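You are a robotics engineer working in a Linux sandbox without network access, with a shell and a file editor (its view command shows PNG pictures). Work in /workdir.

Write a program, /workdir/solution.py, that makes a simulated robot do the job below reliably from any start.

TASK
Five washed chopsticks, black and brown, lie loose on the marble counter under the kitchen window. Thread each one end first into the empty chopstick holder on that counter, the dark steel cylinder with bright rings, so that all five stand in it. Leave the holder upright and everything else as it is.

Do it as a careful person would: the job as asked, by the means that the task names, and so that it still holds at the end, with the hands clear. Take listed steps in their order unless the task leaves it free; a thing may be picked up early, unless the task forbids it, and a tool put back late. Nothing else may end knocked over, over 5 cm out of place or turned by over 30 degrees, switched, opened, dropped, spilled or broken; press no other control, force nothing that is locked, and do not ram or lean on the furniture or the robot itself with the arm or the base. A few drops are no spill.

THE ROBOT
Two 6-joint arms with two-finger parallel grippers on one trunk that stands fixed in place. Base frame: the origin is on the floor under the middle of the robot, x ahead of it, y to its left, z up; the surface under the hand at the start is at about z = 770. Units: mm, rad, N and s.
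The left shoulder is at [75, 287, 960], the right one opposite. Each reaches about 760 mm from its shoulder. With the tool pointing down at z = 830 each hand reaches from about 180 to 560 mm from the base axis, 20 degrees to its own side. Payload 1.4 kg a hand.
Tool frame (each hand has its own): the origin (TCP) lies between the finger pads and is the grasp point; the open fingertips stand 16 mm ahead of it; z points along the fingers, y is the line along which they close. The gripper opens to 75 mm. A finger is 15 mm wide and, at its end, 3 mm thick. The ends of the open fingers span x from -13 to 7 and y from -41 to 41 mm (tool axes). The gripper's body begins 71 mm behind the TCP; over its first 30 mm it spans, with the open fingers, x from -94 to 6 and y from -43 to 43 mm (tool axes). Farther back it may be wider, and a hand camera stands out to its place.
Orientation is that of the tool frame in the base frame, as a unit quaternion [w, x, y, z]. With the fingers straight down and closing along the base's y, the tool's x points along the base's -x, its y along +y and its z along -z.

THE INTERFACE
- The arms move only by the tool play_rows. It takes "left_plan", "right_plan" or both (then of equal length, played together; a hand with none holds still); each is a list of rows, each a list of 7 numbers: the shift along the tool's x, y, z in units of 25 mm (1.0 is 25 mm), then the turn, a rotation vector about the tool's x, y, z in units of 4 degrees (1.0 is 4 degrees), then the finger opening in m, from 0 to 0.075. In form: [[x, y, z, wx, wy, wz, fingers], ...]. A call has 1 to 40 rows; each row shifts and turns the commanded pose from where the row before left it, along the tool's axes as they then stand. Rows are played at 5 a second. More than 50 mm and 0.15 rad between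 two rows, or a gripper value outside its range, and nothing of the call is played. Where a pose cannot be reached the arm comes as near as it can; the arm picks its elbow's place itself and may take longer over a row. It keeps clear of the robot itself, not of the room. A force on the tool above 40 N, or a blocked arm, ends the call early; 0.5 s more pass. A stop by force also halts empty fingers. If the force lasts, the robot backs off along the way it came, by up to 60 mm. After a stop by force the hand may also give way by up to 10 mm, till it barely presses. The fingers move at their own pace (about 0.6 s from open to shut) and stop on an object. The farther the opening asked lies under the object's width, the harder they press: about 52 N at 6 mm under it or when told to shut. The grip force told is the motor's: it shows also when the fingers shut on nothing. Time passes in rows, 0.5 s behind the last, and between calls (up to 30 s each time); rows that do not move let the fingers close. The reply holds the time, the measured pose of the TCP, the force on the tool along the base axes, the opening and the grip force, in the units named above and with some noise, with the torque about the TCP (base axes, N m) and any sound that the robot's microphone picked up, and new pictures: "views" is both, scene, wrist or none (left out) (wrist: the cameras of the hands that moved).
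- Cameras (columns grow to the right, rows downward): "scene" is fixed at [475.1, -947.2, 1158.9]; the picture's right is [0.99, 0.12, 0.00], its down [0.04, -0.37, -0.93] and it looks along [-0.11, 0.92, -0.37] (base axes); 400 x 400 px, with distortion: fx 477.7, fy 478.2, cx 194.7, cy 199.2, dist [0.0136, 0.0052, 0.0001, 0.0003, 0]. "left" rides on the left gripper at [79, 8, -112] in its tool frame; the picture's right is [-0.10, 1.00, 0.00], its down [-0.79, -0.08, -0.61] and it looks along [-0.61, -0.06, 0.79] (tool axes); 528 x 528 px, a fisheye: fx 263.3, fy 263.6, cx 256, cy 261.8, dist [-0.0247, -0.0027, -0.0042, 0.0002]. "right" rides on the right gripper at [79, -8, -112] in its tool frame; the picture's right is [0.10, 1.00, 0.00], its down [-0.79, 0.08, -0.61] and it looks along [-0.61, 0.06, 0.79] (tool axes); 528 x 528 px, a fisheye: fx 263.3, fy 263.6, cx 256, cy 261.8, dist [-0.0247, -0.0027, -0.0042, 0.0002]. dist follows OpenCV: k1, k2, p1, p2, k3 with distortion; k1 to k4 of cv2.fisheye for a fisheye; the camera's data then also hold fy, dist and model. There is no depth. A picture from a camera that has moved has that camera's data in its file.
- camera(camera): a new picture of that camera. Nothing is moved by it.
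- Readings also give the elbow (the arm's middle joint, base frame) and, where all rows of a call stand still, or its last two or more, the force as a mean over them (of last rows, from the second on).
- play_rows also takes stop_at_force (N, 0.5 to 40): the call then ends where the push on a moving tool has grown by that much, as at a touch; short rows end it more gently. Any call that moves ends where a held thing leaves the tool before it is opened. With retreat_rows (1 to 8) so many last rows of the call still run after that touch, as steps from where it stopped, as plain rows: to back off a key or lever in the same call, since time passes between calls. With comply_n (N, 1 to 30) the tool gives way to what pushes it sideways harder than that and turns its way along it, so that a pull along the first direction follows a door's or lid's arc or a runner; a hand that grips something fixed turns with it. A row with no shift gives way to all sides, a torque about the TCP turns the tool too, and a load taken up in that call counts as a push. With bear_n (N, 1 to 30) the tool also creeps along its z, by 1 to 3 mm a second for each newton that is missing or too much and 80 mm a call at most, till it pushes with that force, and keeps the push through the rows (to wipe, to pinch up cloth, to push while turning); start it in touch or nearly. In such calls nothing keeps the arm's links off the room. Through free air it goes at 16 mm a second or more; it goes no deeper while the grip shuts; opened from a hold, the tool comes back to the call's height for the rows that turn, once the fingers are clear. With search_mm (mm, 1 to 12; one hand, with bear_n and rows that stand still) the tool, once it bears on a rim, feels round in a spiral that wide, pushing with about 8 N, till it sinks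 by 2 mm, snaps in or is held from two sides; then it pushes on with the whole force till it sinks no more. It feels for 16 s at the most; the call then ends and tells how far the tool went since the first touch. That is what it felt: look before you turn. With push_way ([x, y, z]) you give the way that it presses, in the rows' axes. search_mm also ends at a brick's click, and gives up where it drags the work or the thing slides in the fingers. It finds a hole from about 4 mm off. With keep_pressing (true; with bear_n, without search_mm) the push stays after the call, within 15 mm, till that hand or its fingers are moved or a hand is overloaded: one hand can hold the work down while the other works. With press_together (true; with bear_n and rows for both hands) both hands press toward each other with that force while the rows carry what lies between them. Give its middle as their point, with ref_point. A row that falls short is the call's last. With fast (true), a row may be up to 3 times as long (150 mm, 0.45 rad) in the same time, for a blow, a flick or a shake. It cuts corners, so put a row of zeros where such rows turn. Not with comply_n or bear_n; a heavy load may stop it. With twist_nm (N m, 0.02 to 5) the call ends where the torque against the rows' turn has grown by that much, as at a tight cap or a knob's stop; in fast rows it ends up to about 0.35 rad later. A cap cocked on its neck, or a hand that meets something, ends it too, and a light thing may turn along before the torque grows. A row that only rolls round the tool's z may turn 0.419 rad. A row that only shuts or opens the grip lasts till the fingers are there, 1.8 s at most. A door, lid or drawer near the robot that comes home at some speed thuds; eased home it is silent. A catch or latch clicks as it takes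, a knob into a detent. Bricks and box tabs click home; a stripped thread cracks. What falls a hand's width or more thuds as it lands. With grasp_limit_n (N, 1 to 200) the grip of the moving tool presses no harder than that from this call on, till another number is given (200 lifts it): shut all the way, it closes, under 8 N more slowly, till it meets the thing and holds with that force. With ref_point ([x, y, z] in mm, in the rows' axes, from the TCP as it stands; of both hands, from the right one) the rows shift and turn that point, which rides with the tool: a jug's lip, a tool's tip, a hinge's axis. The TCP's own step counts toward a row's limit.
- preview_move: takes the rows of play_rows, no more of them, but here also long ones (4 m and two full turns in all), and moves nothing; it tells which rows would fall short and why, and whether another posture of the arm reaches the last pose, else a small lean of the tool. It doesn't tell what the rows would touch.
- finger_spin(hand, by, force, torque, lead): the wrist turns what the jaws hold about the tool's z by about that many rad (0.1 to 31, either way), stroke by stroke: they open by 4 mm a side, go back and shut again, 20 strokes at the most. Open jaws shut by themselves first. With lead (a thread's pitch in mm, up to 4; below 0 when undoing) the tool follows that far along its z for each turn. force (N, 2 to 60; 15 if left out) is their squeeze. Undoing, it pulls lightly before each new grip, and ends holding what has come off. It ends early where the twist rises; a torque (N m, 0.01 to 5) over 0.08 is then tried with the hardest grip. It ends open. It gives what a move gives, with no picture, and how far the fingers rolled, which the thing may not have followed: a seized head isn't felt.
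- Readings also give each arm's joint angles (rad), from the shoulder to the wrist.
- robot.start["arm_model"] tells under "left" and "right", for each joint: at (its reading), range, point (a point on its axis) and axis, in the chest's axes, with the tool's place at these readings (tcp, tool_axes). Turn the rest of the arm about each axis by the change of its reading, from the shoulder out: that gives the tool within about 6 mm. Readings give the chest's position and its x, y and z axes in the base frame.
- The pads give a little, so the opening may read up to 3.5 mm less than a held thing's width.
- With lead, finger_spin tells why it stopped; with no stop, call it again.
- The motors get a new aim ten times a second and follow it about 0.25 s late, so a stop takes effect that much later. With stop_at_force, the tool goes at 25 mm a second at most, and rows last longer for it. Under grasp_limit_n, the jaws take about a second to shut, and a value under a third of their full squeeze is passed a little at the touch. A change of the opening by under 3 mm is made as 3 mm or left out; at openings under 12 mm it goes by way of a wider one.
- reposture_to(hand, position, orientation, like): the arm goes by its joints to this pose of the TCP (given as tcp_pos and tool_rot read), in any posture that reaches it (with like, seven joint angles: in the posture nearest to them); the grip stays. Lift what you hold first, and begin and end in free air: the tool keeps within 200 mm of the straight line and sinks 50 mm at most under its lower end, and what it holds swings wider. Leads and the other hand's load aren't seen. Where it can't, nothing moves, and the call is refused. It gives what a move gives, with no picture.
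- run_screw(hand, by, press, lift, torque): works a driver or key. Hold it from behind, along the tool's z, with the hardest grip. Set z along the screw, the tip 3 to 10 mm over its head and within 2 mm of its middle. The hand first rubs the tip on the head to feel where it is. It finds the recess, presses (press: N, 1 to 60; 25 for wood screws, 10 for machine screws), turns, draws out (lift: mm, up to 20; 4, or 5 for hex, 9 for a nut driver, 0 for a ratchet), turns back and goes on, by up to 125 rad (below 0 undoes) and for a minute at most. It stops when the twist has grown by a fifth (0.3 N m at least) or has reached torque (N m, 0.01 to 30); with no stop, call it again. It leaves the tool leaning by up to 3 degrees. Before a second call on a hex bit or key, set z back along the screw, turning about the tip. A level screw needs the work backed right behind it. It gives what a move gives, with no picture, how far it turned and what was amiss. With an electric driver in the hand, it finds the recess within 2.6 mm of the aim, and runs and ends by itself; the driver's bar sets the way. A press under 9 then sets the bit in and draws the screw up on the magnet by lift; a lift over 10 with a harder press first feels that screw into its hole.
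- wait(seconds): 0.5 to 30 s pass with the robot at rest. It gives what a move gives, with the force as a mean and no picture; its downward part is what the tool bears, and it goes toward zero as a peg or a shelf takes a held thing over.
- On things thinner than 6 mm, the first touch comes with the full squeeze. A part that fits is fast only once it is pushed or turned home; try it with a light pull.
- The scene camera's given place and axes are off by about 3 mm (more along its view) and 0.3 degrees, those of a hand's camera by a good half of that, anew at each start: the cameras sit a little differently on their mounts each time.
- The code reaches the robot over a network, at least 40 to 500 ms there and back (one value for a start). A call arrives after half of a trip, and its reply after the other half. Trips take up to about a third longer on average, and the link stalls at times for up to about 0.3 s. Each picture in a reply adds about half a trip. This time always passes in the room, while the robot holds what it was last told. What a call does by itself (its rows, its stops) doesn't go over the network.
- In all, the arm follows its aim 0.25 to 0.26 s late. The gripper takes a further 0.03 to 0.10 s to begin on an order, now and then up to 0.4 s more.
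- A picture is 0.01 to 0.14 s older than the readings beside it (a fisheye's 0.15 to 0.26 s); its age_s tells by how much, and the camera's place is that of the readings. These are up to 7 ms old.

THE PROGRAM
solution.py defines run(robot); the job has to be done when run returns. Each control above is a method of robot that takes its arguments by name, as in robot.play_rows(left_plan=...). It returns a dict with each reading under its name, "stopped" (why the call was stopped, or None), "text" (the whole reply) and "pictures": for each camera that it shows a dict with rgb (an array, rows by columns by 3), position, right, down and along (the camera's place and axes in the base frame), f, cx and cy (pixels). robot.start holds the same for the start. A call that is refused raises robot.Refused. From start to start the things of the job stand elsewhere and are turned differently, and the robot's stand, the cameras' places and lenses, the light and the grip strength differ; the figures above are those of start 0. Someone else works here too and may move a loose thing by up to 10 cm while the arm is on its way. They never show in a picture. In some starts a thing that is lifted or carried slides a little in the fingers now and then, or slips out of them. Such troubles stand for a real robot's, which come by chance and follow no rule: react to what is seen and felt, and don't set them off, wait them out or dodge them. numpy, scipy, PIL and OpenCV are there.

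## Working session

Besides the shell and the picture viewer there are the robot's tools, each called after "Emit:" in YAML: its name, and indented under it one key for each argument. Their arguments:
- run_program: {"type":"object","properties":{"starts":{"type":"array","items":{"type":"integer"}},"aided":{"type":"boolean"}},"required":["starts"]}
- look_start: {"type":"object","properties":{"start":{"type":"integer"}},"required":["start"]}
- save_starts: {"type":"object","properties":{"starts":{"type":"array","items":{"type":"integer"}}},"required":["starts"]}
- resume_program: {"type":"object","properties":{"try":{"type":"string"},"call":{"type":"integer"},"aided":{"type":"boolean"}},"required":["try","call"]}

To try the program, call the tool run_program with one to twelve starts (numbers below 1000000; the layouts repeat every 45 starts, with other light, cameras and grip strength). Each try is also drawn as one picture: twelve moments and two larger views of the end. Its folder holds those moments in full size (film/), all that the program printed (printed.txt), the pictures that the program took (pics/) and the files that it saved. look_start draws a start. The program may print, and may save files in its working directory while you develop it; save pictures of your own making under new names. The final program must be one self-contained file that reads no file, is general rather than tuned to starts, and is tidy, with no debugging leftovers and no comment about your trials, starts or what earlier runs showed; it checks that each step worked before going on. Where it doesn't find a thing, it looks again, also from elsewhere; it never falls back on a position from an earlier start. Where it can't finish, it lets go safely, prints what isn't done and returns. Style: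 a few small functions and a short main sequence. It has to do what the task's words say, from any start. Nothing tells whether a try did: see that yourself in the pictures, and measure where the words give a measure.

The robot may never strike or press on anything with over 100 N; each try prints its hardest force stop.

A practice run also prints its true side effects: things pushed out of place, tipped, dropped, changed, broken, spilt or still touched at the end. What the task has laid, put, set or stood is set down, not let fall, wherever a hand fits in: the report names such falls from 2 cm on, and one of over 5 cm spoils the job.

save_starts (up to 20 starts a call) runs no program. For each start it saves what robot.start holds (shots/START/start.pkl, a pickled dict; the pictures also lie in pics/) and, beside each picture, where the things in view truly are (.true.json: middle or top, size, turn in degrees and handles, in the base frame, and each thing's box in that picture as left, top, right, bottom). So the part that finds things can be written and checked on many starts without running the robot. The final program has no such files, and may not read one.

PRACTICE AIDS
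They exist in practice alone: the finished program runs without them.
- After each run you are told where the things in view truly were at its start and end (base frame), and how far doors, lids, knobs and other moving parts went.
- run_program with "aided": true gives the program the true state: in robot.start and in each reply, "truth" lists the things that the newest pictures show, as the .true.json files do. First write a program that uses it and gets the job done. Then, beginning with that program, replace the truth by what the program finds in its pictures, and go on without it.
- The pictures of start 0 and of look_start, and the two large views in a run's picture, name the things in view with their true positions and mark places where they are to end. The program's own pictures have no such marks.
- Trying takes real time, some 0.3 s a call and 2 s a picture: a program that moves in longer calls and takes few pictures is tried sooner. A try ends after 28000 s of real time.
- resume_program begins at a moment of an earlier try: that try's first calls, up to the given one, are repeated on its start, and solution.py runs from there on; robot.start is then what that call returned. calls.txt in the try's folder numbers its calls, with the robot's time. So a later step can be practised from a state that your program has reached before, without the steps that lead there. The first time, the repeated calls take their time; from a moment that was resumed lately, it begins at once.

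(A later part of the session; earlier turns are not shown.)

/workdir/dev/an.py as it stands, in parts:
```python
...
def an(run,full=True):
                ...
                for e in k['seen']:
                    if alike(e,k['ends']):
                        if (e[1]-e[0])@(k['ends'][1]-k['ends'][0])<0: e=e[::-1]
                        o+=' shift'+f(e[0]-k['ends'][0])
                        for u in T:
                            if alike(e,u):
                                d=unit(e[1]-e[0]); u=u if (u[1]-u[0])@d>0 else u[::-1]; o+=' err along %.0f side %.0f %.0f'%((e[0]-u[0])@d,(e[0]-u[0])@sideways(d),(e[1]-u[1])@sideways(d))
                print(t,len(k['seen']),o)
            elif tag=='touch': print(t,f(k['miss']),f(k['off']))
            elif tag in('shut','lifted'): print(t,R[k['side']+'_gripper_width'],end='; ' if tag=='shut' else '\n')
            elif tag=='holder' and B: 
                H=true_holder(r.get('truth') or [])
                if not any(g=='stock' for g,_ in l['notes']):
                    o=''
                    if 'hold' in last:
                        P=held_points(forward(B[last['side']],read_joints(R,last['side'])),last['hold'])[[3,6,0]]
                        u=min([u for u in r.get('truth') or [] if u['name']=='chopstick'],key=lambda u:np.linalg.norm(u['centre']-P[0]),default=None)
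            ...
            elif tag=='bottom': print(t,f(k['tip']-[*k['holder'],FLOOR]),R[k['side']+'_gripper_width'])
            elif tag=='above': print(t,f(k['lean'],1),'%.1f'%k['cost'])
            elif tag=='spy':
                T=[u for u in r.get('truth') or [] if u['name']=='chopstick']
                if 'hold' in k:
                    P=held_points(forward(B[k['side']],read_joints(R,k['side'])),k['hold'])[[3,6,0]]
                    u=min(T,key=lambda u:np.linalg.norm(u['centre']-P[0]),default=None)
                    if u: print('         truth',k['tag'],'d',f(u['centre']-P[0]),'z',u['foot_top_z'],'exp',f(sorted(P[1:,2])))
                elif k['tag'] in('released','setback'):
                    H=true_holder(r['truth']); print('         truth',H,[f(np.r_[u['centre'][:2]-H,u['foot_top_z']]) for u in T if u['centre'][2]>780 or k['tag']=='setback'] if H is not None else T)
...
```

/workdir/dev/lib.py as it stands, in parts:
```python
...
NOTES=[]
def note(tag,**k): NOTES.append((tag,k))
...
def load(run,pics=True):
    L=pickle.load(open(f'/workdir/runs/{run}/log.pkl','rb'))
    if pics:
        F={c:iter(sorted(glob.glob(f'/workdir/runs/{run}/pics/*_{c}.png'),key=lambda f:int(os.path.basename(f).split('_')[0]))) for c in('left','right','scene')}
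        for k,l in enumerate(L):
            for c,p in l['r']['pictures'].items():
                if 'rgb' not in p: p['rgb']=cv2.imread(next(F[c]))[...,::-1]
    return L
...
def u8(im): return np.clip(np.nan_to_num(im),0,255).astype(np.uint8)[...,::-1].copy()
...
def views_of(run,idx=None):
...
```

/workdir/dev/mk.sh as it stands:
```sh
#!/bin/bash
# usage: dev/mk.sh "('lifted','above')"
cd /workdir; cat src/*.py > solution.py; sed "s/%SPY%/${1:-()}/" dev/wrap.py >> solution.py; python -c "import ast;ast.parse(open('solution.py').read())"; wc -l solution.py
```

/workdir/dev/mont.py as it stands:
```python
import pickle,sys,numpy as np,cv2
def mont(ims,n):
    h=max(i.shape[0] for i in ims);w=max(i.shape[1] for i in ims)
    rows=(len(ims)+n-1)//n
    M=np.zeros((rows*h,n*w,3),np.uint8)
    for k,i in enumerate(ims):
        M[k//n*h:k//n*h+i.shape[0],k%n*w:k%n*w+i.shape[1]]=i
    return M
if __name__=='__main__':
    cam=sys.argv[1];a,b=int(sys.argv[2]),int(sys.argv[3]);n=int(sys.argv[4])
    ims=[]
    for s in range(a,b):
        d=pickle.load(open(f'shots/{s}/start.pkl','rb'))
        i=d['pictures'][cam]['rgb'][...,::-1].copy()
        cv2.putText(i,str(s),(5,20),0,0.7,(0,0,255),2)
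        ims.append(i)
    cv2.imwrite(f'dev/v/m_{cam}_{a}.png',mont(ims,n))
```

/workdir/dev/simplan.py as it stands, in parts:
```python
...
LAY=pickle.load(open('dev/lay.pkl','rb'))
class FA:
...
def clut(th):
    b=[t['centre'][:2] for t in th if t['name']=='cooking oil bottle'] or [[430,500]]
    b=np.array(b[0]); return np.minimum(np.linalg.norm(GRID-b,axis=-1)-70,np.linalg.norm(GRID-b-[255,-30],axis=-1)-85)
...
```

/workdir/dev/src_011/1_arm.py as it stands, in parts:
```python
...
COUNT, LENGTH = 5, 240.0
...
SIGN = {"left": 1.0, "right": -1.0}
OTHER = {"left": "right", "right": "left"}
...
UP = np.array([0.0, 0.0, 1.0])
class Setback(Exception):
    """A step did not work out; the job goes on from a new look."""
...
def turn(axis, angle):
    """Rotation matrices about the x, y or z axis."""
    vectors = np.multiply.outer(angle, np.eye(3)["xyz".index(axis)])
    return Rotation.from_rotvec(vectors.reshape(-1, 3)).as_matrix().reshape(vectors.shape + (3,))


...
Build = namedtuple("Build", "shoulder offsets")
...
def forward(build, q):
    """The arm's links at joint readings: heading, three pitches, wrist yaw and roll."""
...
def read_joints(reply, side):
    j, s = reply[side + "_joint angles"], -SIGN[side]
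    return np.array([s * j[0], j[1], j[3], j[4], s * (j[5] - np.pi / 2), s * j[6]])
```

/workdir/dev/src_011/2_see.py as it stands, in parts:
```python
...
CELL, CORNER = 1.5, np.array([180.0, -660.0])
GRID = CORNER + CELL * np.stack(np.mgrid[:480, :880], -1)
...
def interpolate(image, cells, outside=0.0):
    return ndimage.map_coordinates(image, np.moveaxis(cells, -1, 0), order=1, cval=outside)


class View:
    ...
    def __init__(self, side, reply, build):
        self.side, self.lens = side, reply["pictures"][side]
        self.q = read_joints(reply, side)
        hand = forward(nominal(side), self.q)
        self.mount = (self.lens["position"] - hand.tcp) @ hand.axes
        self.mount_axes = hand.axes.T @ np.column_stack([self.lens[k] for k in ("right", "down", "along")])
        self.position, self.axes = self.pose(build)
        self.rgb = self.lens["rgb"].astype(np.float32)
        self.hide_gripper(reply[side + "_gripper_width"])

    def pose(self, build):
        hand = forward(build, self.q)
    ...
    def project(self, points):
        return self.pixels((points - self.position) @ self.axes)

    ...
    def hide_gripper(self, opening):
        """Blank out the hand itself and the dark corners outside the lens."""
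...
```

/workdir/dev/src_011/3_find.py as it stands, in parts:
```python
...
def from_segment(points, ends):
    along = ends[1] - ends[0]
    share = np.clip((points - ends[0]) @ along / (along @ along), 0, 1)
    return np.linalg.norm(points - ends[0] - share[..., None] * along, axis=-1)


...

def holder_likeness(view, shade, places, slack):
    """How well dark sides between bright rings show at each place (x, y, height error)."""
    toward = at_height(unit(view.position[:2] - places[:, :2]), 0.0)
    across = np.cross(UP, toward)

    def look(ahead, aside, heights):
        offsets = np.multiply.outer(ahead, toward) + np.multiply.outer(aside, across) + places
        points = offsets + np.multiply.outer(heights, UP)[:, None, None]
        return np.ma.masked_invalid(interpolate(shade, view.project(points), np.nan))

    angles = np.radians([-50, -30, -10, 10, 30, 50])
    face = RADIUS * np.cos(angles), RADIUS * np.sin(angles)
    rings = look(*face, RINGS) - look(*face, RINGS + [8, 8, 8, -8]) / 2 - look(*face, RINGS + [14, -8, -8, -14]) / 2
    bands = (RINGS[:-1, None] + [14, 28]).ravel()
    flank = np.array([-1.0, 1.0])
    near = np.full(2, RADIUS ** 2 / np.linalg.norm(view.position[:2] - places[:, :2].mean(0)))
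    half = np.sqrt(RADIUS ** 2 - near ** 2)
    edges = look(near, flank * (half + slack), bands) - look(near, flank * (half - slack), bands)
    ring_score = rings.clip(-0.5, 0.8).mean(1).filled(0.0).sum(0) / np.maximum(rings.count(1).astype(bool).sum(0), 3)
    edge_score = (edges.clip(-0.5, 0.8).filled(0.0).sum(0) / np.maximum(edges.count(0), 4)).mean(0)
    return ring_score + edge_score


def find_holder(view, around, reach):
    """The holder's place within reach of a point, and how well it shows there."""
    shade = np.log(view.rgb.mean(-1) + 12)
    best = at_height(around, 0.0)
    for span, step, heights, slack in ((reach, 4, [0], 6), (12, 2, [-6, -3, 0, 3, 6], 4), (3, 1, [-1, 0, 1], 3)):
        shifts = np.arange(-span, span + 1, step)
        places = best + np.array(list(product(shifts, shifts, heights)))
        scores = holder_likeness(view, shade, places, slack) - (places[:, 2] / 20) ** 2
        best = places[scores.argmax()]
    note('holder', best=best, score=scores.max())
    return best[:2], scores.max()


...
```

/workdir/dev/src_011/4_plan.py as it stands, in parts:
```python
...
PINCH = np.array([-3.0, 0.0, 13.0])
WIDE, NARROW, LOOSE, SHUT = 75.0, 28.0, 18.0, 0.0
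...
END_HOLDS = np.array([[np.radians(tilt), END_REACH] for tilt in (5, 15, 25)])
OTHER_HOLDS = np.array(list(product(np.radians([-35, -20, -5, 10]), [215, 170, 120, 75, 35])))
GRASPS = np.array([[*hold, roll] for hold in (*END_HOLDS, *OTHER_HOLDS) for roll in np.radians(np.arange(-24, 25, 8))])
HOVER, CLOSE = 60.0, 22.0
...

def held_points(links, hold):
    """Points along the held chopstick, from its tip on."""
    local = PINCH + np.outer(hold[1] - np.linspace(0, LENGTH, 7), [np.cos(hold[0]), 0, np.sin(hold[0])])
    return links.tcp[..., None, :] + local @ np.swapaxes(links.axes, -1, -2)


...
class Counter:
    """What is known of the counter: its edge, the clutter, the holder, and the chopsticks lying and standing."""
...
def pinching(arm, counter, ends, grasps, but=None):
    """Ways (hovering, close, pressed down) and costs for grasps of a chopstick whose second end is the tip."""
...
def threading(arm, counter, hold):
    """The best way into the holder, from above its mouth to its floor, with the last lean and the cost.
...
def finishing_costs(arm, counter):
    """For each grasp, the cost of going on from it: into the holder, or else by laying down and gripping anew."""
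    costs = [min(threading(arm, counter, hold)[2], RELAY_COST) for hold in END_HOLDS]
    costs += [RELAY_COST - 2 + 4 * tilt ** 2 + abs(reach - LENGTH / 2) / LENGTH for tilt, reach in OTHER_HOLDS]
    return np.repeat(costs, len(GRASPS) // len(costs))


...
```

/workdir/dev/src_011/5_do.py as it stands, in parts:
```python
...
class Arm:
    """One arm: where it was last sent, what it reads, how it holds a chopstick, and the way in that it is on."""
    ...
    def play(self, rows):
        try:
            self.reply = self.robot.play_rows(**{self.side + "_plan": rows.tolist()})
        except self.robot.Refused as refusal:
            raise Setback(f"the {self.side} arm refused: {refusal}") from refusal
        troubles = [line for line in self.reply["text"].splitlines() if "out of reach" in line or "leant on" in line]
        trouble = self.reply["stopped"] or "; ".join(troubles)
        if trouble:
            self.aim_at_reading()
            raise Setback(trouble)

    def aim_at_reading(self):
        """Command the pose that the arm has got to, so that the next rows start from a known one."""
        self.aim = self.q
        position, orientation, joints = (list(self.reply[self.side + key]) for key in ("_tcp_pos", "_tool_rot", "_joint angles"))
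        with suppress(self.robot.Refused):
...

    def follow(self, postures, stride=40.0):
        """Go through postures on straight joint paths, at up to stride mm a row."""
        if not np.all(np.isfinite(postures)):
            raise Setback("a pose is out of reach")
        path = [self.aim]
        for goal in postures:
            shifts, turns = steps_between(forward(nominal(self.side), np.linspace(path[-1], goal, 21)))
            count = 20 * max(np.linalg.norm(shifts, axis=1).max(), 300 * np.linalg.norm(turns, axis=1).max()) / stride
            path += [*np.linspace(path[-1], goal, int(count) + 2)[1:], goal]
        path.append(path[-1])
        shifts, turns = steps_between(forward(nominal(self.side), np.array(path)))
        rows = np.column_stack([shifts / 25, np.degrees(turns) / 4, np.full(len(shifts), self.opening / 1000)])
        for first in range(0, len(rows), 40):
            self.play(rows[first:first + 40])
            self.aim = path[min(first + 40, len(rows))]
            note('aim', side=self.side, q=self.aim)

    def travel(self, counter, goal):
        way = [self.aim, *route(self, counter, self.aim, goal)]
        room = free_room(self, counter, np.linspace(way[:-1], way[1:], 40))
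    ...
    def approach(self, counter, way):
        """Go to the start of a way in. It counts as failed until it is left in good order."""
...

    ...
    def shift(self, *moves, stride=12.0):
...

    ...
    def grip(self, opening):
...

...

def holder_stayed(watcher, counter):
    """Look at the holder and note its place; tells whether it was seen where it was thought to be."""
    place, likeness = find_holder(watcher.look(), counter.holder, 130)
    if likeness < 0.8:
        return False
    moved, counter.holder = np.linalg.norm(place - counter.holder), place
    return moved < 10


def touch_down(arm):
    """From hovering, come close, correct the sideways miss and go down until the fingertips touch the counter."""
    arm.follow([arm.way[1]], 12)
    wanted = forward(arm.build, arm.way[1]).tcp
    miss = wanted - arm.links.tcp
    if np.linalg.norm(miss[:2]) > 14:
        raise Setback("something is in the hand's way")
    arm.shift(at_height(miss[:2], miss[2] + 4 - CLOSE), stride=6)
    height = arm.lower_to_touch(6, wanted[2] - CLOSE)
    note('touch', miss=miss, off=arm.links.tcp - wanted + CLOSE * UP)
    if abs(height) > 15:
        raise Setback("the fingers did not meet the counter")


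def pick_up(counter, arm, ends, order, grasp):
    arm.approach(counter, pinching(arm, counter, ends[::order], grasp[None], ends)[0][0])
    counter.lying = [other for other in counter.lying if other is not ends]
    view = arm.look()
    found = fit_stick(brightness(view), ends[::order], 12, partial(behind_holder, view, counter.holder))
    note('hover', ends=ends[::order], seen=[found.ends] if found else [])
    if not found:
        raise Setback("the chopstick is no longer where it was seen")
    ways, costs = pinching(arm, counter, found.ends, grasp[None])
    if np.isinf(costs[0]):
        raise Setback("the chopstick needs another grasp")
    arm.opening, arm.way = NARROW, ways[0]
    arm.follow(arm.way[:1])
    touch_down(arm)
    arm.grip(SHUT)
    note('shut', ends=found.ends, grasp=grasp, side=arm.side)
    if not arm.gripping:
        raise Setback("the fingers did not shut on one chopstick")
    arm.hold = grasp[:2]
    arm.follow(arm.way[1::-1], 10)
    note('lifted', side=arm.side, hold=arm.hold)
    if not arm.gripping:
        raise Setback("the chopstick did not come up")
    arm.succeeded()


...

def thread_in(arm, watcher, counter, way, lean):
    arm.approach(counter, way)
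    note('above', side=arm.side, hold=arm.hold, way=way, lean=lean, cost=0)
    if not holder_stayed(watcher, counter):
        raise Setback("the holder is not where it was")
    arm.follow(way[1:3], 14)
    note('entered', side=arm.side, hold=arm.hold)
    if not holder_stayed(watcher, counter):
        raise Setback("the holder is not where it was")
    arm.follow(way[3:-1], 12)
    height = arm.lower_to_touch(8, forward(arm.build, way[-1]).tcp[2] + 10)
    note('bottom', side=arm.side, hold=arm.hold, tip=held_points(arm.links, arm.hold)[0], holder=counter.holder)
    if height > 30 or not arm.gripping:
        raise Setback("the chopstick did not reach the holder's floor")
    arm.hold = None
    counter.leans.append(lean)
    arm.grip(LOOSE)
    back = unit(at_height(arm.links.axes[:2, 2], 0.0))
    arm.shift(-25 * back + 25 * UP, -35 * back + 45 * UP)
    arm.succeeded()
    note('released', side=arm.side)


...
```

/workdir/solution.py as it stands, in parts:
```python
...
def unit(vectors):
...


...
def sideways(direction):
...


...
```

View /workdir/runs/011_start15/film.png

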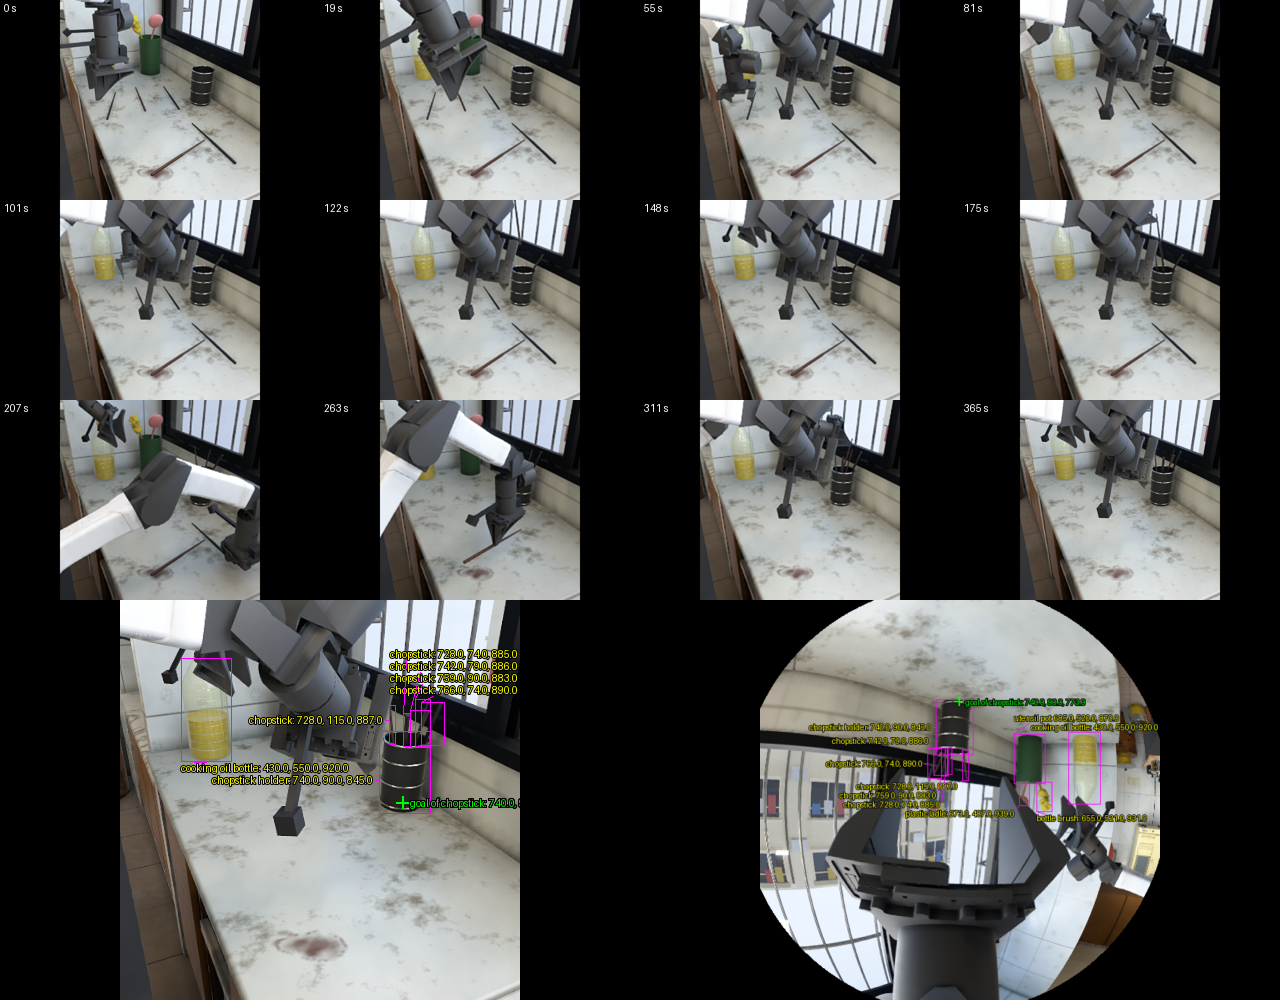

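```bash
cd /workdir && cat > dev/tslip.py <<'E'
exec(open('/workdir/dev/lib.py').read())
def line(links,hold,n=44):
    P=held_points(links,hold); return np.linspace(P[0],P[-1],n)[:-6]
def slip(before,now,links,hold):
    shade=ndimage.uniform_filter(np.nan_to_num(np.log((now.rgb.mean(-1)+12)/(before.rgb.mean(-1)+12))),(3,1))
    turns=np.radians(np.arange(-40,40.1,0.5))
    lines=np.array([now.project(line(links,hold+[t,0])) for t in turns])
    S=np.array([interpolate(shade,lines+[0,s]) for s in range(-9,10)])
    ridge=(np.minimum(S[:-10],S[10:])-S[5:-5]).clip(-0.2,0.6).mean(-1)
    sc=ridge.max(0); b=sc.argmax(); far=np.abs(turns-turns[b])>np.radians(7)
    return np.degrees(turns[b]),sc[b],sc[far].max(),ridge[:,b].argmax()-4,shade,lines[b]
ims=[]
for run in sys.argv[1:]:
    V=views_of(run); L=load(run,False); B=[{s:Build(*b) for s,b in k.items()} for l in L for t,k in l['notes'] if t=='builds'][0]; out=[]
    for i,l in enumerate(L):
        for t,k in l['notes']:
            if t=='lifted': before=V[i+1,OTHER[k['side']]]
            if t in('above','entered'):
                now=V[i+1,OTHER[k['side']]]; links=forward(B[k['side']],read_joints(l['r'],k['side']))
                d,s,s2,sh,shade,ln=slip(before,now,links,k['hold']); out.append('%s%5.1f %.2f/%.2f'%(t[0],d,s,s2))
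                if s<0.1 or abs(d)>4:
                    im=u8(now.lens['rgb'])
                    for p in now.project(line(links,k['hold']))[::4]: cv2.circle(im,(int(p[1]),int(p[0])),1,(0,255,0),-1)
                    for p in ln[::4]: cv2.circle(im,(int(p[1]),int(p[0])),1,(0,0,255),-1)
                    ims.append(im[100:400,130:400])
    print(run[-7:],' | '.join(out),flush=True)
ims=ims[:18]; ims+=[np.zeros((300,270,3),np.uint8)]*(-len(ims)%6)
cv2.imwrite('/workdir/dev/v/a.png',np.vstack([np.hstack(ims[i:i+6]) for i in range(0,len(ims),6)]))
E
python dev/tslip.py $(ls runs | grep ^011)
```

```text
start10 a -1.0 0.32/0.01 | e -1.5 0.32/0.12 | a -2.0 0.33/0.02 | e -2.0 0.32/0.15 | a -3.0 0.18/0.01 | e  1.0 0.23/0.17 | a -2.5 0.23/0.00 | e  0.5 0.19/0.16 | a  1.0 0.39/0.08 | e -0.5 0.32/0.13
start11 a  0.5 0.27/0.00 | e  1.0 0.43/0.08 | a -1.5 0.35/0.00 | e -0.5 0.34/0.12 | a  0.0 0.35/0.00 | e -0.5 0.32/0.12 | a -0.5 0.32/0.01 | e  0.0 0.49/0.07 | a -1.0 0.35/0.00 | e  1.0 0.36/0.19
start12 a  0.5 0.41/0.01 | e  0.5 0.23/0.10 | a  0.0 0.41/0.08 | e -1.0 0.30/0.12 | a -3.5 0.18/0.13 | e-12.0 0.07/0.04 | a -4.5 0.15/0.07 | e -6.0 0.06/0.04 | a -0.5 0.35/0.01 | e -2.0 0.38/0.09
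start13 a  0.5 0.36/0.02 | e -1.0 0.28/0.06 | a -0.5 0.36/0.00 | e  0.0 0.31/0.07 | a -5.0 0.02/0.01 | e -1.5 0.07/0.01 | a -5.0 0.03/0.00 | e -8.0 0.03/0.03 | a  2.0 0.36/0.03 | e  1.5 0.34/0.14
start14 a  0.5 0.34/0.00 | e  1.0 0.46/0.07 | a -0.5 0.21/0.00 | e -2.0 0.31/0.09 | a  1.5 0.37/0.02 | e  1.0 0.32/0.14 | a -2.0 0.35/0.01 | e -1.0 0.45/0.04 | a  0.5 0.16/0.01 | e -1.0 0.29/0.07
start15 a -0.5 0.43/0.06 | e  0.0 0.32/0.19 | a -1.0 0.42/0.05 | e -1.0 0.27/0.18 | a  1.5 0.41/0.03 | e  1.5 0.28/0.18 | a  1.5 0.02/0.01 | e -2.0 0.05/-0.00 | a  0.5 0.43/0.04 | e -1.5 0.29/0.17
start16 a -2.5 0.24/0.00 | e -1.0 0.42/0.07 | a -2.0 0.35/0.02 | e -0.5 0.31/0.08 | a -0.5 0.35/0.00 | e -1.0 0.34/0.08 | a  0.0 0.30/0.00 | e  0.5 0.46/0.06 | a  0.0 0.34/0.00 | e  0.0 0.36/0.22
start17 a  0.0 0.39/0.00 | e  1.0 0.41/0.11 | a  1.0 0.37/0.03 | e -0.5 0.41/0.12 | a  0.0 0.33/0.00 | e  0.0 0.38/0.11 | a -1.0 0.33/0.01 | e -1.5 0.45/0.10 | a -0.5 0.36/0.00 | e  0.0 0.47/0.13
start18 a  1.0 0.45/0.09 | e  0.5 0.31/0.16 | a  0.0 0.38/0.07 | e  0.5 0.31/0.18 | a -2.5 0.43/0.14 | e -1.5 0.29/0.11 | a -8.5 0.01/0.00 | e-15.5 0.01/0.01 | a -9.0 0.02/0.01 | e 14.5 -0.00/-0.00
start19 a  1.5 0.42/0.02 | e  1.5 0.40/0.13 | a  0.5 0.36/0.00 | e  1.0 0.41/0.12 | a  0.0 0.28/0.00 | e  0.0 0.32/0.08 | a -0.5 0.31/0.01 | e -1.0 0.33/0.10 | a  0.0 0.39/0.00 | e  1.0 0.42/0.15
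start20 a -0.5 0.42/0.00 | e  0.5 0.46/0.08 | a -1.0 0.36/0.01 | e  0.5 0.46/0.10 | a  1.5 0.36/0.01 | e  0.0 0.46/0.08 | a  0.0 0.36/0.02 | e  0.0 0.31/0.12 | a -0.5 0.36/0.00 | e  1.0 0.34/0.15
start21 a -0.5 0.37/0.02 | e  0.0 0.30/0.16 | a -2.0 0.35/0.00 | e -2.0 0.32/0.11 | a-11.0 0.02/0.01 | e -2.5 -0.00/-0.00 | a -0.5 0.05/0.01 | e -2.5 0.04/0.00 | a  0.0 0.42/0.00 | e  0.5 0.28/0.11
```

View /workdir/dev/v/a.png

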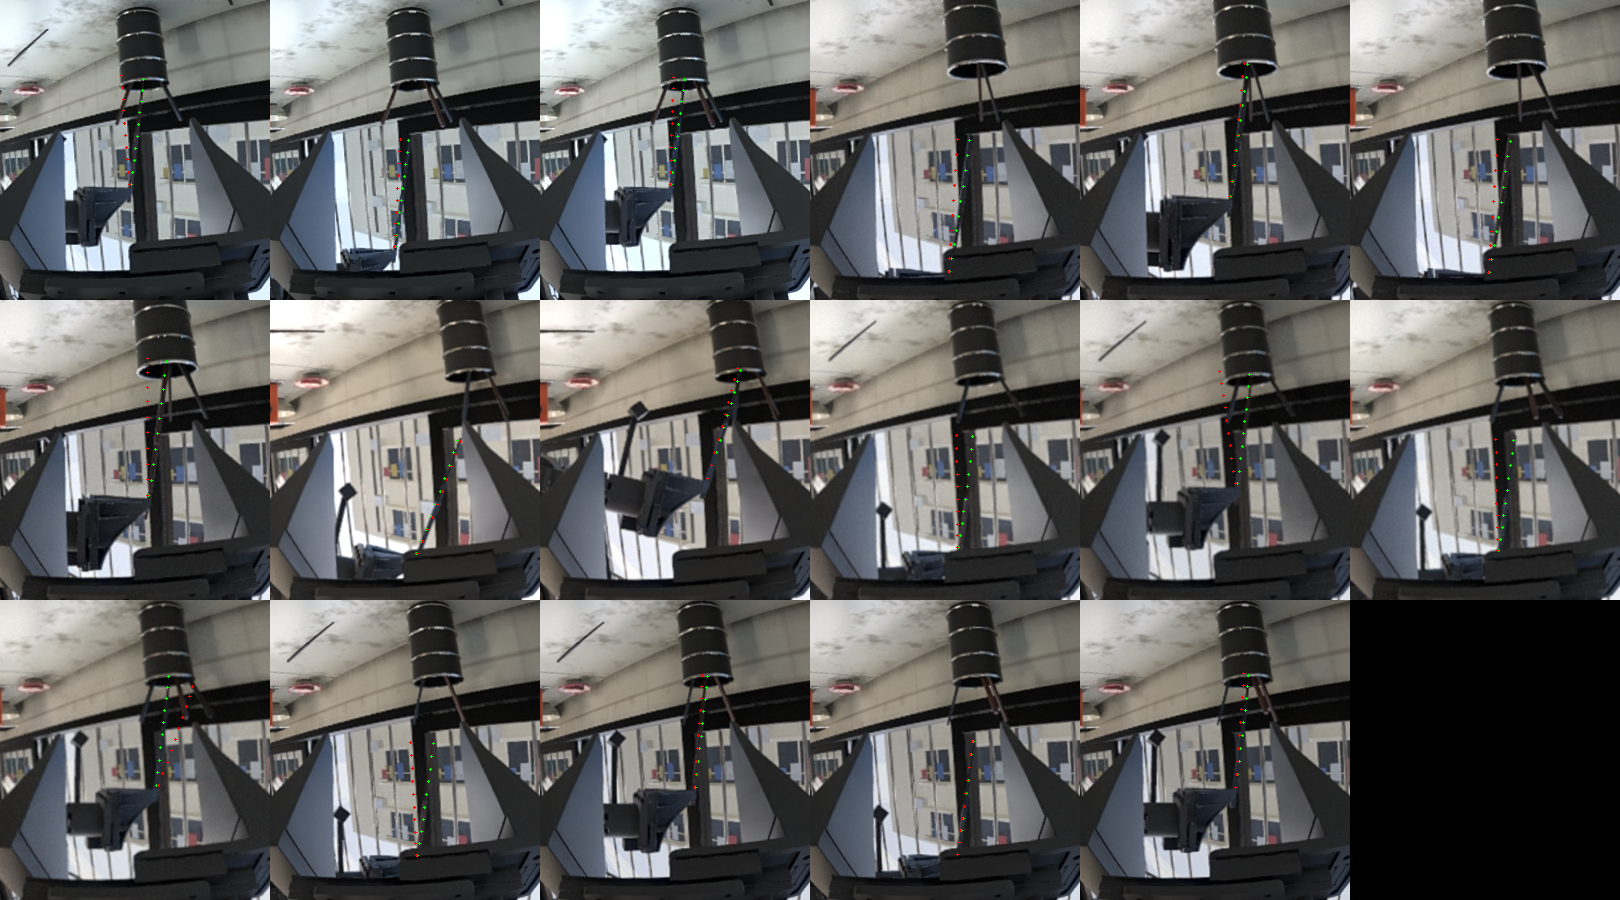

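```bash
cd /workdir && cat > /tmp/t.py <<'E'
exec(open('dev/simplan.py').read().split("if __name__")[0])
A={s:FA(s) for s in SIGN}
c=Counter(317,np.full(GRID.shape[:2],500.))
print('     ',*['%9d'%y for y in range(-160,201,40)])
for x in range(440,841,25):
    row=[]
    for y in range(-160,201,40):
        c.holder=np.array([x,y],float)
        row.append('/'.join('%4.1f'%min(threading(A[s],c,h)[2] for h in END_HOLDS) for s in SIGN))
    print('%5d'%x,*row)
E
python /tmp/t.py; cat > dev/simdist.py <<'E'
exec(open('dev/simplan.py').read().split("if __name__")[0])
rng=np.random.default_rng(1); bad=0;n=0
for s in range(30):
    lay=LAY[s]; dx=50 if [t['centre'][0] for t in lay['things'] if t['name']=='cooking oil bottle'][:1]==[480] else 0
    A={k:FA(k) for k in SIGN}; c=Counter(267+dx,clut(lay['things'])); c.holder=lay['holder']; c.leans=[np.array([1.,0])]
    F={k:finishing_costs(A[k],c) for k in A}
    for e in lay['sticks']:
        for _ in range(4):
            a=rng.uniform(0,7); d=rng.uniform(40,100)*np.array([np.cos(a),np.sin(a)]); m=e.mean(0)
            u=m+d+(e-m)@turn('z',rng.uniform(-.5,.5))[:2,:2]
            P=np.linspace(*u,25)
            if u.mean(0)[0]<270+dx or P[:,0].max()>805+dx or from_segment(c.holder,u)<50 or interpolate(c.clutter,(P-CORNER)/CELL,100).min()<-10: continue
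            cost=min((pinching(A[k],c,u[::o],GRASPS)[1]+F[k]).min() for k in A for o in(1,-1)); n+=1
            if np.isinf(cost): bad+=1; print(s,c.holder,u.round().ravel())
print(bad,n)
E
python dev/simdist.py
```

```text
           -160      -120       -80       -40         0        40        80       120       160       200
  440  6.1/ 0.0  1.6/ 0.0  0.4/ 0.0  0.3/ 0.0  0.0/ 0.0  0.0/ 0.3  0.0/ 0.4  0.0/ 1.6  0.0/ 6.1  0.0/ inf
  465  4.0/ 0.0  1.0/ 0.0  0.4/ 0.0  0.3/ 0.0  0.0/ 0.0  0.0/ 0.3  0.0/ 0.4  0.0/ 1.0  0.0/ 4.0  0.0/ inf
  490  2.3/ 0.0  0.9/ 0.0  0.4/ 0.0  0.3/ 0.0  0.3/ 0.3  0.0/ 0.3  0.0/ 0.4  0.0/ 0.9  0.0/ 2.3  0.0/ inf
  515  1.8/ 0.0  0.7/ 0.0  0.4/ 0.0  0.3/ 0.3  0.3/ 0.3  0.3/ 0.3  0.0/ 0.4  0.0/ 0.7  0.0/ 1.8  0.0/ 5.9
  540  1.3/ 0.0  0.8/ 0.3  0.6/ 0.3  0.4/ 0.3  0.3/ 0.3  0.3/ 0.4  0.3/ 0.6  0.3/ 0.8  0.0/ 1.3  0.0/ 3.6
  565  1.6/ 0.3  0.8/ 0.3  0.7/ 0.3  0.5/ 0.3  0.4/ 0.4  0.3/ 0.5  0.3/ 0.7  0.3/ 0.8  0.3/ 1.6  0.3/ 2.5
  590  1.4/ 0.3  1.1/ 0.3  0.8/ 0.3  0.7/ 0.4  0.5/ 0.5  0.4/ 0.7  0.3/ 0.8  0.3/ 1.1  0.3/ 1.4  0.3/ 2.8
  615  1.7/ 0.3  1.2/ 0.4  1.1/ 0.4  0.8/ 0.7  0.7/ 0.7  0.7/ 0.8  0.4/ 1.1  0.4/ 1.2  0.3/ 1.7  0.3/ 3.8
  640  2.1/ 0.4  1.7/ 0.5  1.2/ 0.7  1.1/ 0.7  0.8/ 0.8  0.7/ 1.1  0.7/ 1.2  0.5/ 1.7  0.4/ 2.1  0.4/ 3.6
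  665  2.9/ 0.7  2.1/ 0.7  1.7/ 0.8  1.2/ 0.9  1.1/ 1.1  0.9/ 1.2  0.8/ 1.7  0.7/ 2.1  0.7/ 2.9  0.7/ 4.5
  690  3.8/ 0.8  2.6/ 0.8  2.1/ 1.0  1.7/ 1.1  1.3/ 1.3  1.1/ 1.7  1.0/ 2.1  0.8/ 2.6  0.8/ 3.8  0.7/ 7.2
  715  5.7/ 1.0  3.7/ 1.1  2.6/ 1.1  2.1/ 1.4  1.7/ 1.7  1.4/ 2.1  1.1/ 2.6  1.1/ 3.7  1.0/ 5.7  1.0/ inf
  740  inf/ 1.2  5.5/ 1.4  3.7/ 1.7  2.9/ 2.1  2.1/ 2.1  2.1/ 2.9  1.7/ 3.7  1.4/ 5.5  1.2/ inf  1.1/ inf
  765  inf/ 1.7  inf/ 2.1  5.8/ 2.1  4.5/ 2.6  3.7/ 3.7  2.6/ 4.5  2.1/ 5.8  2.1/ inf  1.7/ inf  1.7/ inf
  790  inf/ 2.1  inf/ 2.6  inf/ 3.1  7.7/ 3.7  4.5/ 4.5  3.7/ 7.7  3.1/ inf  2.6/ inf  2.1/ inf  2.1/ inf
  815  inf/ 4.0  inf/ 4.0  inf/ 4.5  inf/ 5.5  inf/ inf  5.5/ inf  4.5/ inf  4.0/ inf  4.0/ inf  4.1/ inf
  840  inf/ 8.2  inf/ 8.6  inf/ inf  inf/ inf  inf/ inf  inf/ inf  inf/ inf  8.6/ inf  8.2/ inf  8.1/ inf
5 [740.  90.] [ 657.  -45.  704. -280.]
15 [740.  90.] [731. 342. 672. 109.]
22 [ 640. -101.] [738. 301. 651.  78.]
22 [ 640. -101.] [714. 212. 651. -20.]
26 [752.  40.] [660.  12. 740. 239.]
5 558
```

```bash
cd /workdir && python - <<'E'
def rep(a,b):
    global s
    assert s.count(a)==1,a
    s=s.replace(a,b)
s=open('src/4_plan.py').read()
rep("GRASPS = np.array([[*hold, roll] for hold in (*END_HOLDS, *OTHER_HOLDS) for roll in np.radians(np.arange(-24, 25, 8))])",
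"ROLLS = np.radians([-36, -24, -16, -8, 0, 8, 16, 24, 36])\nGRASPS = np.array([[*hold, roll] for hold, roll in product([*END_HOLDS, *OTHER_HOLDS], ROLLS)])")
rep("np.repeat(costs, len(GRASPS) // len(costs))","np.repeat(costs, len(ROLLS))")
rep('''def held_points(links, hold):
    """Points along the held chopstick, from its tip on."""
    local = PINCH + np.outer(hold[1] - np.linspace(0, LENGTH, 7),''','''def held_points(links, hold, count=7):
    """Points along the held chopstick, from its tip on."""
    local = PINCH + np.outer(hold[1] - np.linspace(0, LENGTH, count),''')
open('src/4_plan.py','w').write(s)

s=open('src/5_do.py').read()
rep('''            raise Setback(trouble)
''','''            raise Setback(trouble)
''')
rep('''            note('aim', side=self.side, q=self.aim)
''','''            note('aim', side=self.side, q=self.aim)
            if self.hold is not None and not self.gripping:
                raise Setback("the chopstick slipped out")
''')
rep('''    if not arm.gripping:
        raise Setback("the chopstick did not come up")
''','')
rep("if height > 30 or not arm.gripping:","if height > 30:")
rep('''    touch_down(arm)
    arm.grip(SHUT)
''','''    touch_down(arm)
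    if grasp[2]:
        arm.shift(-NARROW / 2 * abs(np.sin(grasp[2])) * UP)  # the lower finger rises by this much as it shuts
    arm.grip(SHUT)
''')
a=s.index('def holder_stayed'); b=s.index('def touch_down')
s=s[:a]+'''def holder_stayed(view, counter):
    """Note the holder's place; tells whether it was seen where it was thought to be."""
    place, likeness = find_holder(view, counter.holder, 130)
    if likeness < 0.8:
        return False
    moved, counter.holder = np.linalg.norm(place - counter.holder), place
    return moved < 10


def turn_in_fingers(arm, before, now):
    """How far the held chopstick has turned, by the line that darkened between two views; 0 if none shows."""
    change = ndimage.uniform_filter(np.nan_to_num(now.shade - before.shade), (3, 1))
    turns = np.radians(np.arange(-45.0, 46))
    lines = np.array([now.project(held_points(arm.links, arm.hold + [angle, 0], 44)[:-6]) for angle in turns])
    strips = np.array([interpolate(change, lines + [0, aside]) for aside in range(-9, 10)])
    darkening = (np.minimum(strips[:-10], strips[10:]) - strips[5:-5]).clip(-0.2, 0.6).mean(-1).max(0)
    note('turn', angle=turns[darkening.argmax()], score=darkening.max())
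    return turns[darkening.argmax()] if darkening.max() > 0.14 else 0.0


def check_aim(arm, counter, before, now):
    """Make sure that the holder and the held chopstick are where the way in takes them to be."""
    angle = turn_in_fingers(arm, before, now)
    if abs(angle) > np.radians(5.5):
        arm.hold = arm.hold + [angle, 0]
        raise Setback("the chopstick has turned in the fingers")
    if not holder_stayed(now, counter):
        raise Setback("the holder is not where it was")


'''+s[b:]
a=s.index('def thread_in'); b=s.index("    arm.follow(way[3:-1], 12)")
s=s[:a]+'''def thread_in(arm, watcher, counter, before, way, lean):
    """Lower the chopstick to the holder's floor and let go, while the other hand's camera watches."""
    arm.approach(counter, way)
    note('above', side=arm.side, hold=arm.hold, way=way, lean=lean, cost=0)
    check_aim(arm, counter, before, watcher.look())
    arm.follow(way[1:3], 14)
    note('entered', side=arm.side, hold=arm.hold)
    check_aim(arm, counter, before, watcher.look())
'''+s[b:]
rep('''    holder_stayed(watcher, counter)
''','''    view = watcher.look()
    holder_stayed(view, counter)
''')
rep("thread_in(arm, watcher, counter, way, lean)","thread_in(arm, watcher, counter, view, way, lean)")
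open('src/5_do.py','w').write(s)

s=open('src/3_find.py').read()
rep("def holder_likeness(view, shade, places, slack):","def holder_likeness(view, places, slack):")
rep("interpolate(shade, view.project(points), np.nan)","interpolate(view.shade, view.project(points), np.nan)")
rep("    shade = np.log(view.rgb.mean(-1) + 12)\n","")
rep("holder_likeness(view, shade, places, slack) -","holder_likeness(view, places, slack) -")
open('src/3_find.py','w').write(s)
s=open('src/2_see.py').read()
rep('''        self.hide_gripper(reply[side + "_gripper_width"])
''','''        self.hide_gripper(reply[side + "_gripper_width"])
        self.shade = np.log(self.rgb.mean(-1) + 12)
''')
open('src/2_see.py','w').write(s)
E
python dev/simdist.py
cat > /tmp/t.py <<'E'
exec(open('/workdir/dev/lib.py').read())
import types
for run in sys.argv[1:]:
    V=views_of(run); L=load(run,False); B=[{s:Build(*b) for s,b in k.items()} for l in L for t,k in l['notes'] if t=='builds'][0]; out=[]
    for i,l in enumerate(L):
        for t,k in l['notes']:
            if t=='lifted': before=V[i+1,OTHER[k['side']]]
            if t in('above','entered'):
                now=V[i+1,OTHER[k['side']]]; links=forward(B[k['side']],read_joints(l['r'],k['side']))
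                turn_in_fingers(types.SimpleNamespace(links=links,hold=k['hold']),before,now); n=NOTES[-1][1]
                out.append('%3.0f %.2f'%(np.degrees(n['angle']),n['score']))
    print(run[-7:],' | '.join(out),flush=True)
E
python /tmp/t.py $(ls runs | grep ^011)
```

```text
0 558
start10  -1 0.32 |  -1 0.30 |  -2 0.33 |  -2 0.32 |  -3 0.18 |   1 0.23 |  -2 0.23 |   1 0.18 |   1 0.39 |  -1 0.31
start11   1 0.27 |   1 0.43 |  -1 0.35 |  -1 0.34 |   0 0.35 |   0 0.32 |   0 0.31 |   0 0.49 |  -1 0.35 |   1 0.36
start12   0 0.41 |   0 0.23 |   0 0.41 |  -1 0.30 |  -5 0.18 | -12 0.07 |  -5 0.15 |  -6 0.06 |  -1 0.35 |  -2 0.38
start13   1 0.36 |  -1 0.28 |   0 0.36 |   0 0.31 |  -5 0.02 |   2 0.07 |  -5 0.03 |  -8 0.03 |   2 0.36 |   1 0.33
start14   0 0.34 |   1 0.46 |   0 0.21 |  -2 0.31 |   1 0.37 |   1 0.32 |  -2 0.35 |  -1 0.45 |   0 0.16 |  -1 0.29
start15   1 0.42 |   0 0.32 |  -1 0.42 |  -1 0.27 |   0 0.41 |   1 0.28 |   1 0.02 |  -2 0.05 |  -1 0.43 |  -1 0.28
start16  -2 0.24 |  -1 0.42 |  -2 0.35 |   0 0.30 |   0 0.35 |  -1 0.34 |   0 0.30 |   0 0.46 |   0 0.34 |   0 0.36
start17   0 0.39 |   1 0.41 |   1 0.37 |   0 0.41 |   0 0.33 |   0 0.38 |  -1 0.33 |  -2 0.44 |   0 0.36 |   0 0.47
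start18   1 0.45 |   1 0.31 |   0 0.38 |   0 0.31 |  -2 0.43 |  -1 0.28 |  -9 0.01 | -16 0.01 |  -9 0.02 |  41 -0.00
start19   1 0.42 |   2 0.40 |   1 0.36 |   1 0.41 |   0 0.28 |   0 0.32 |   0 0.31 |  -1 0.33 |   0 0.39 |   1 0.42
start20   1 0.42 |   1 0.46 |  -1 0.36 |   0 0.46 |   1 0.36 |   0 0.46 |   0 0.36 |   0 0.31 |   0 0.35 |   1 0.34
start21  -1 0.37 |   0 0.30 |  -2 0.35 |  -2 0.32 | -11 0.02 |  -3 -0.00 |  -1 0.05 |  -2 0.04 |   0 0.42 |   1 0.28
```

```bash
cd /workdir && sed -i 's/darkening.max() > 0.14/darkening.max() > 0.15/; s/np.radians(5.5)/np.radians(6.5)/' src/5_do.py && cat > dev/fault.py <<'E'


# ---- dev fault injection
_N = dict(pick=0, thread=0, drop=False)
_RNG = np.random.default_rng(int.from_bytes(__import__('os').urandom(4), 'little'))
_pick_up, _thread_in, _play, _choose = pick_up, thread_in, Arm.play, choose_pick
def choose_pick(arms, counter):
    arm, ends, order, grasp = _choose(arms, counter)
    _N['pick'] += 1
    if _N['pick'] in (1, 5):
        for r in _RNG.permutation([-36, 36]):
            g = np.array([*grasp[:2], np.radians(r)])
            if np.isfinite(pinching(arm, counter, ends[::order], g[None], ends)[1][0]):
                grasp = g; print('FAULT roll', r); break
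    if _N['pick'] == 4:
        d = 45 * sideways(unit(ends[1] - ends[0])) * _RNG.choice([-1, 1])
        for e in (ends + d, ends - d):
            if np.isfinite(pinching(arm, counter, e[::order], grasp[None])[1][0]):
                ends += e - ends; print('FAULT moved stick'); break
    return arm, ends, order, grasp
def thread_in(arm, watcher, counter, before, way, lean):
    _N['thread'] += 1
    if _N['thread'] == 1:
        t = _RNG.choice([-16, -10, 10, 16]); arm.hold = arm.hold + [np.radians(t), 0]; way, lean, _ = threading(arm, counter, arm.hold); print('FAULT tilt', t)
    if _N['thread'] in (3, 7):
        _N['drop'] = True
    if _N['thread'] == 5:
        counter.holder = counter.holder + [-30, 55 * _RNG.choice([-1, 1])]; way, lean, _ = threading(arm, counter, arm.hold); print('FAULT holder')
    _thread_in(arm, watcher, counter, before, way, lean)
def _p(self, rows):
    if _N['drop'] and len(rows) > 8:
        _N['drop'] = False; k = _RNG.integers(1, len(rows) - 5); print('FAULT drop at row', k, 'of', len(rows))
        rows = np.vstack([rows[:k], np.tile([0, 0, 0, 0, 0, 0, 0.02], (3, 1)), np.zeros((4, 7))])[:40]
        self.reply = self.robot.play_rows(**{self.side + "_plan": rows.tolist()})
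        self.aim_at_reading(); raise Setback('dropped')
    _play(self, rows)
Arm.play = _p
E
dev/mk.sh "('setback',)"; cat dev/fault.py >> solution.py; python - <<'E'
s=open('/workdir/dev/an.py').read()
s=s.replace("elif k['tag'] in('released','setback'):","elif k['tag'] in('released','setback') and 'truth' in r:")
s=s.replace("            elif tag=='touch':","            elif tag=='turn': print(t,'%.0f %.2f'%(np.degrees(k['angle']),k['score']))\n            elif tag=='touch':")
open('/workdir/dev/an.py','w').write(s)
E
```

```text
1006 solution.py
```

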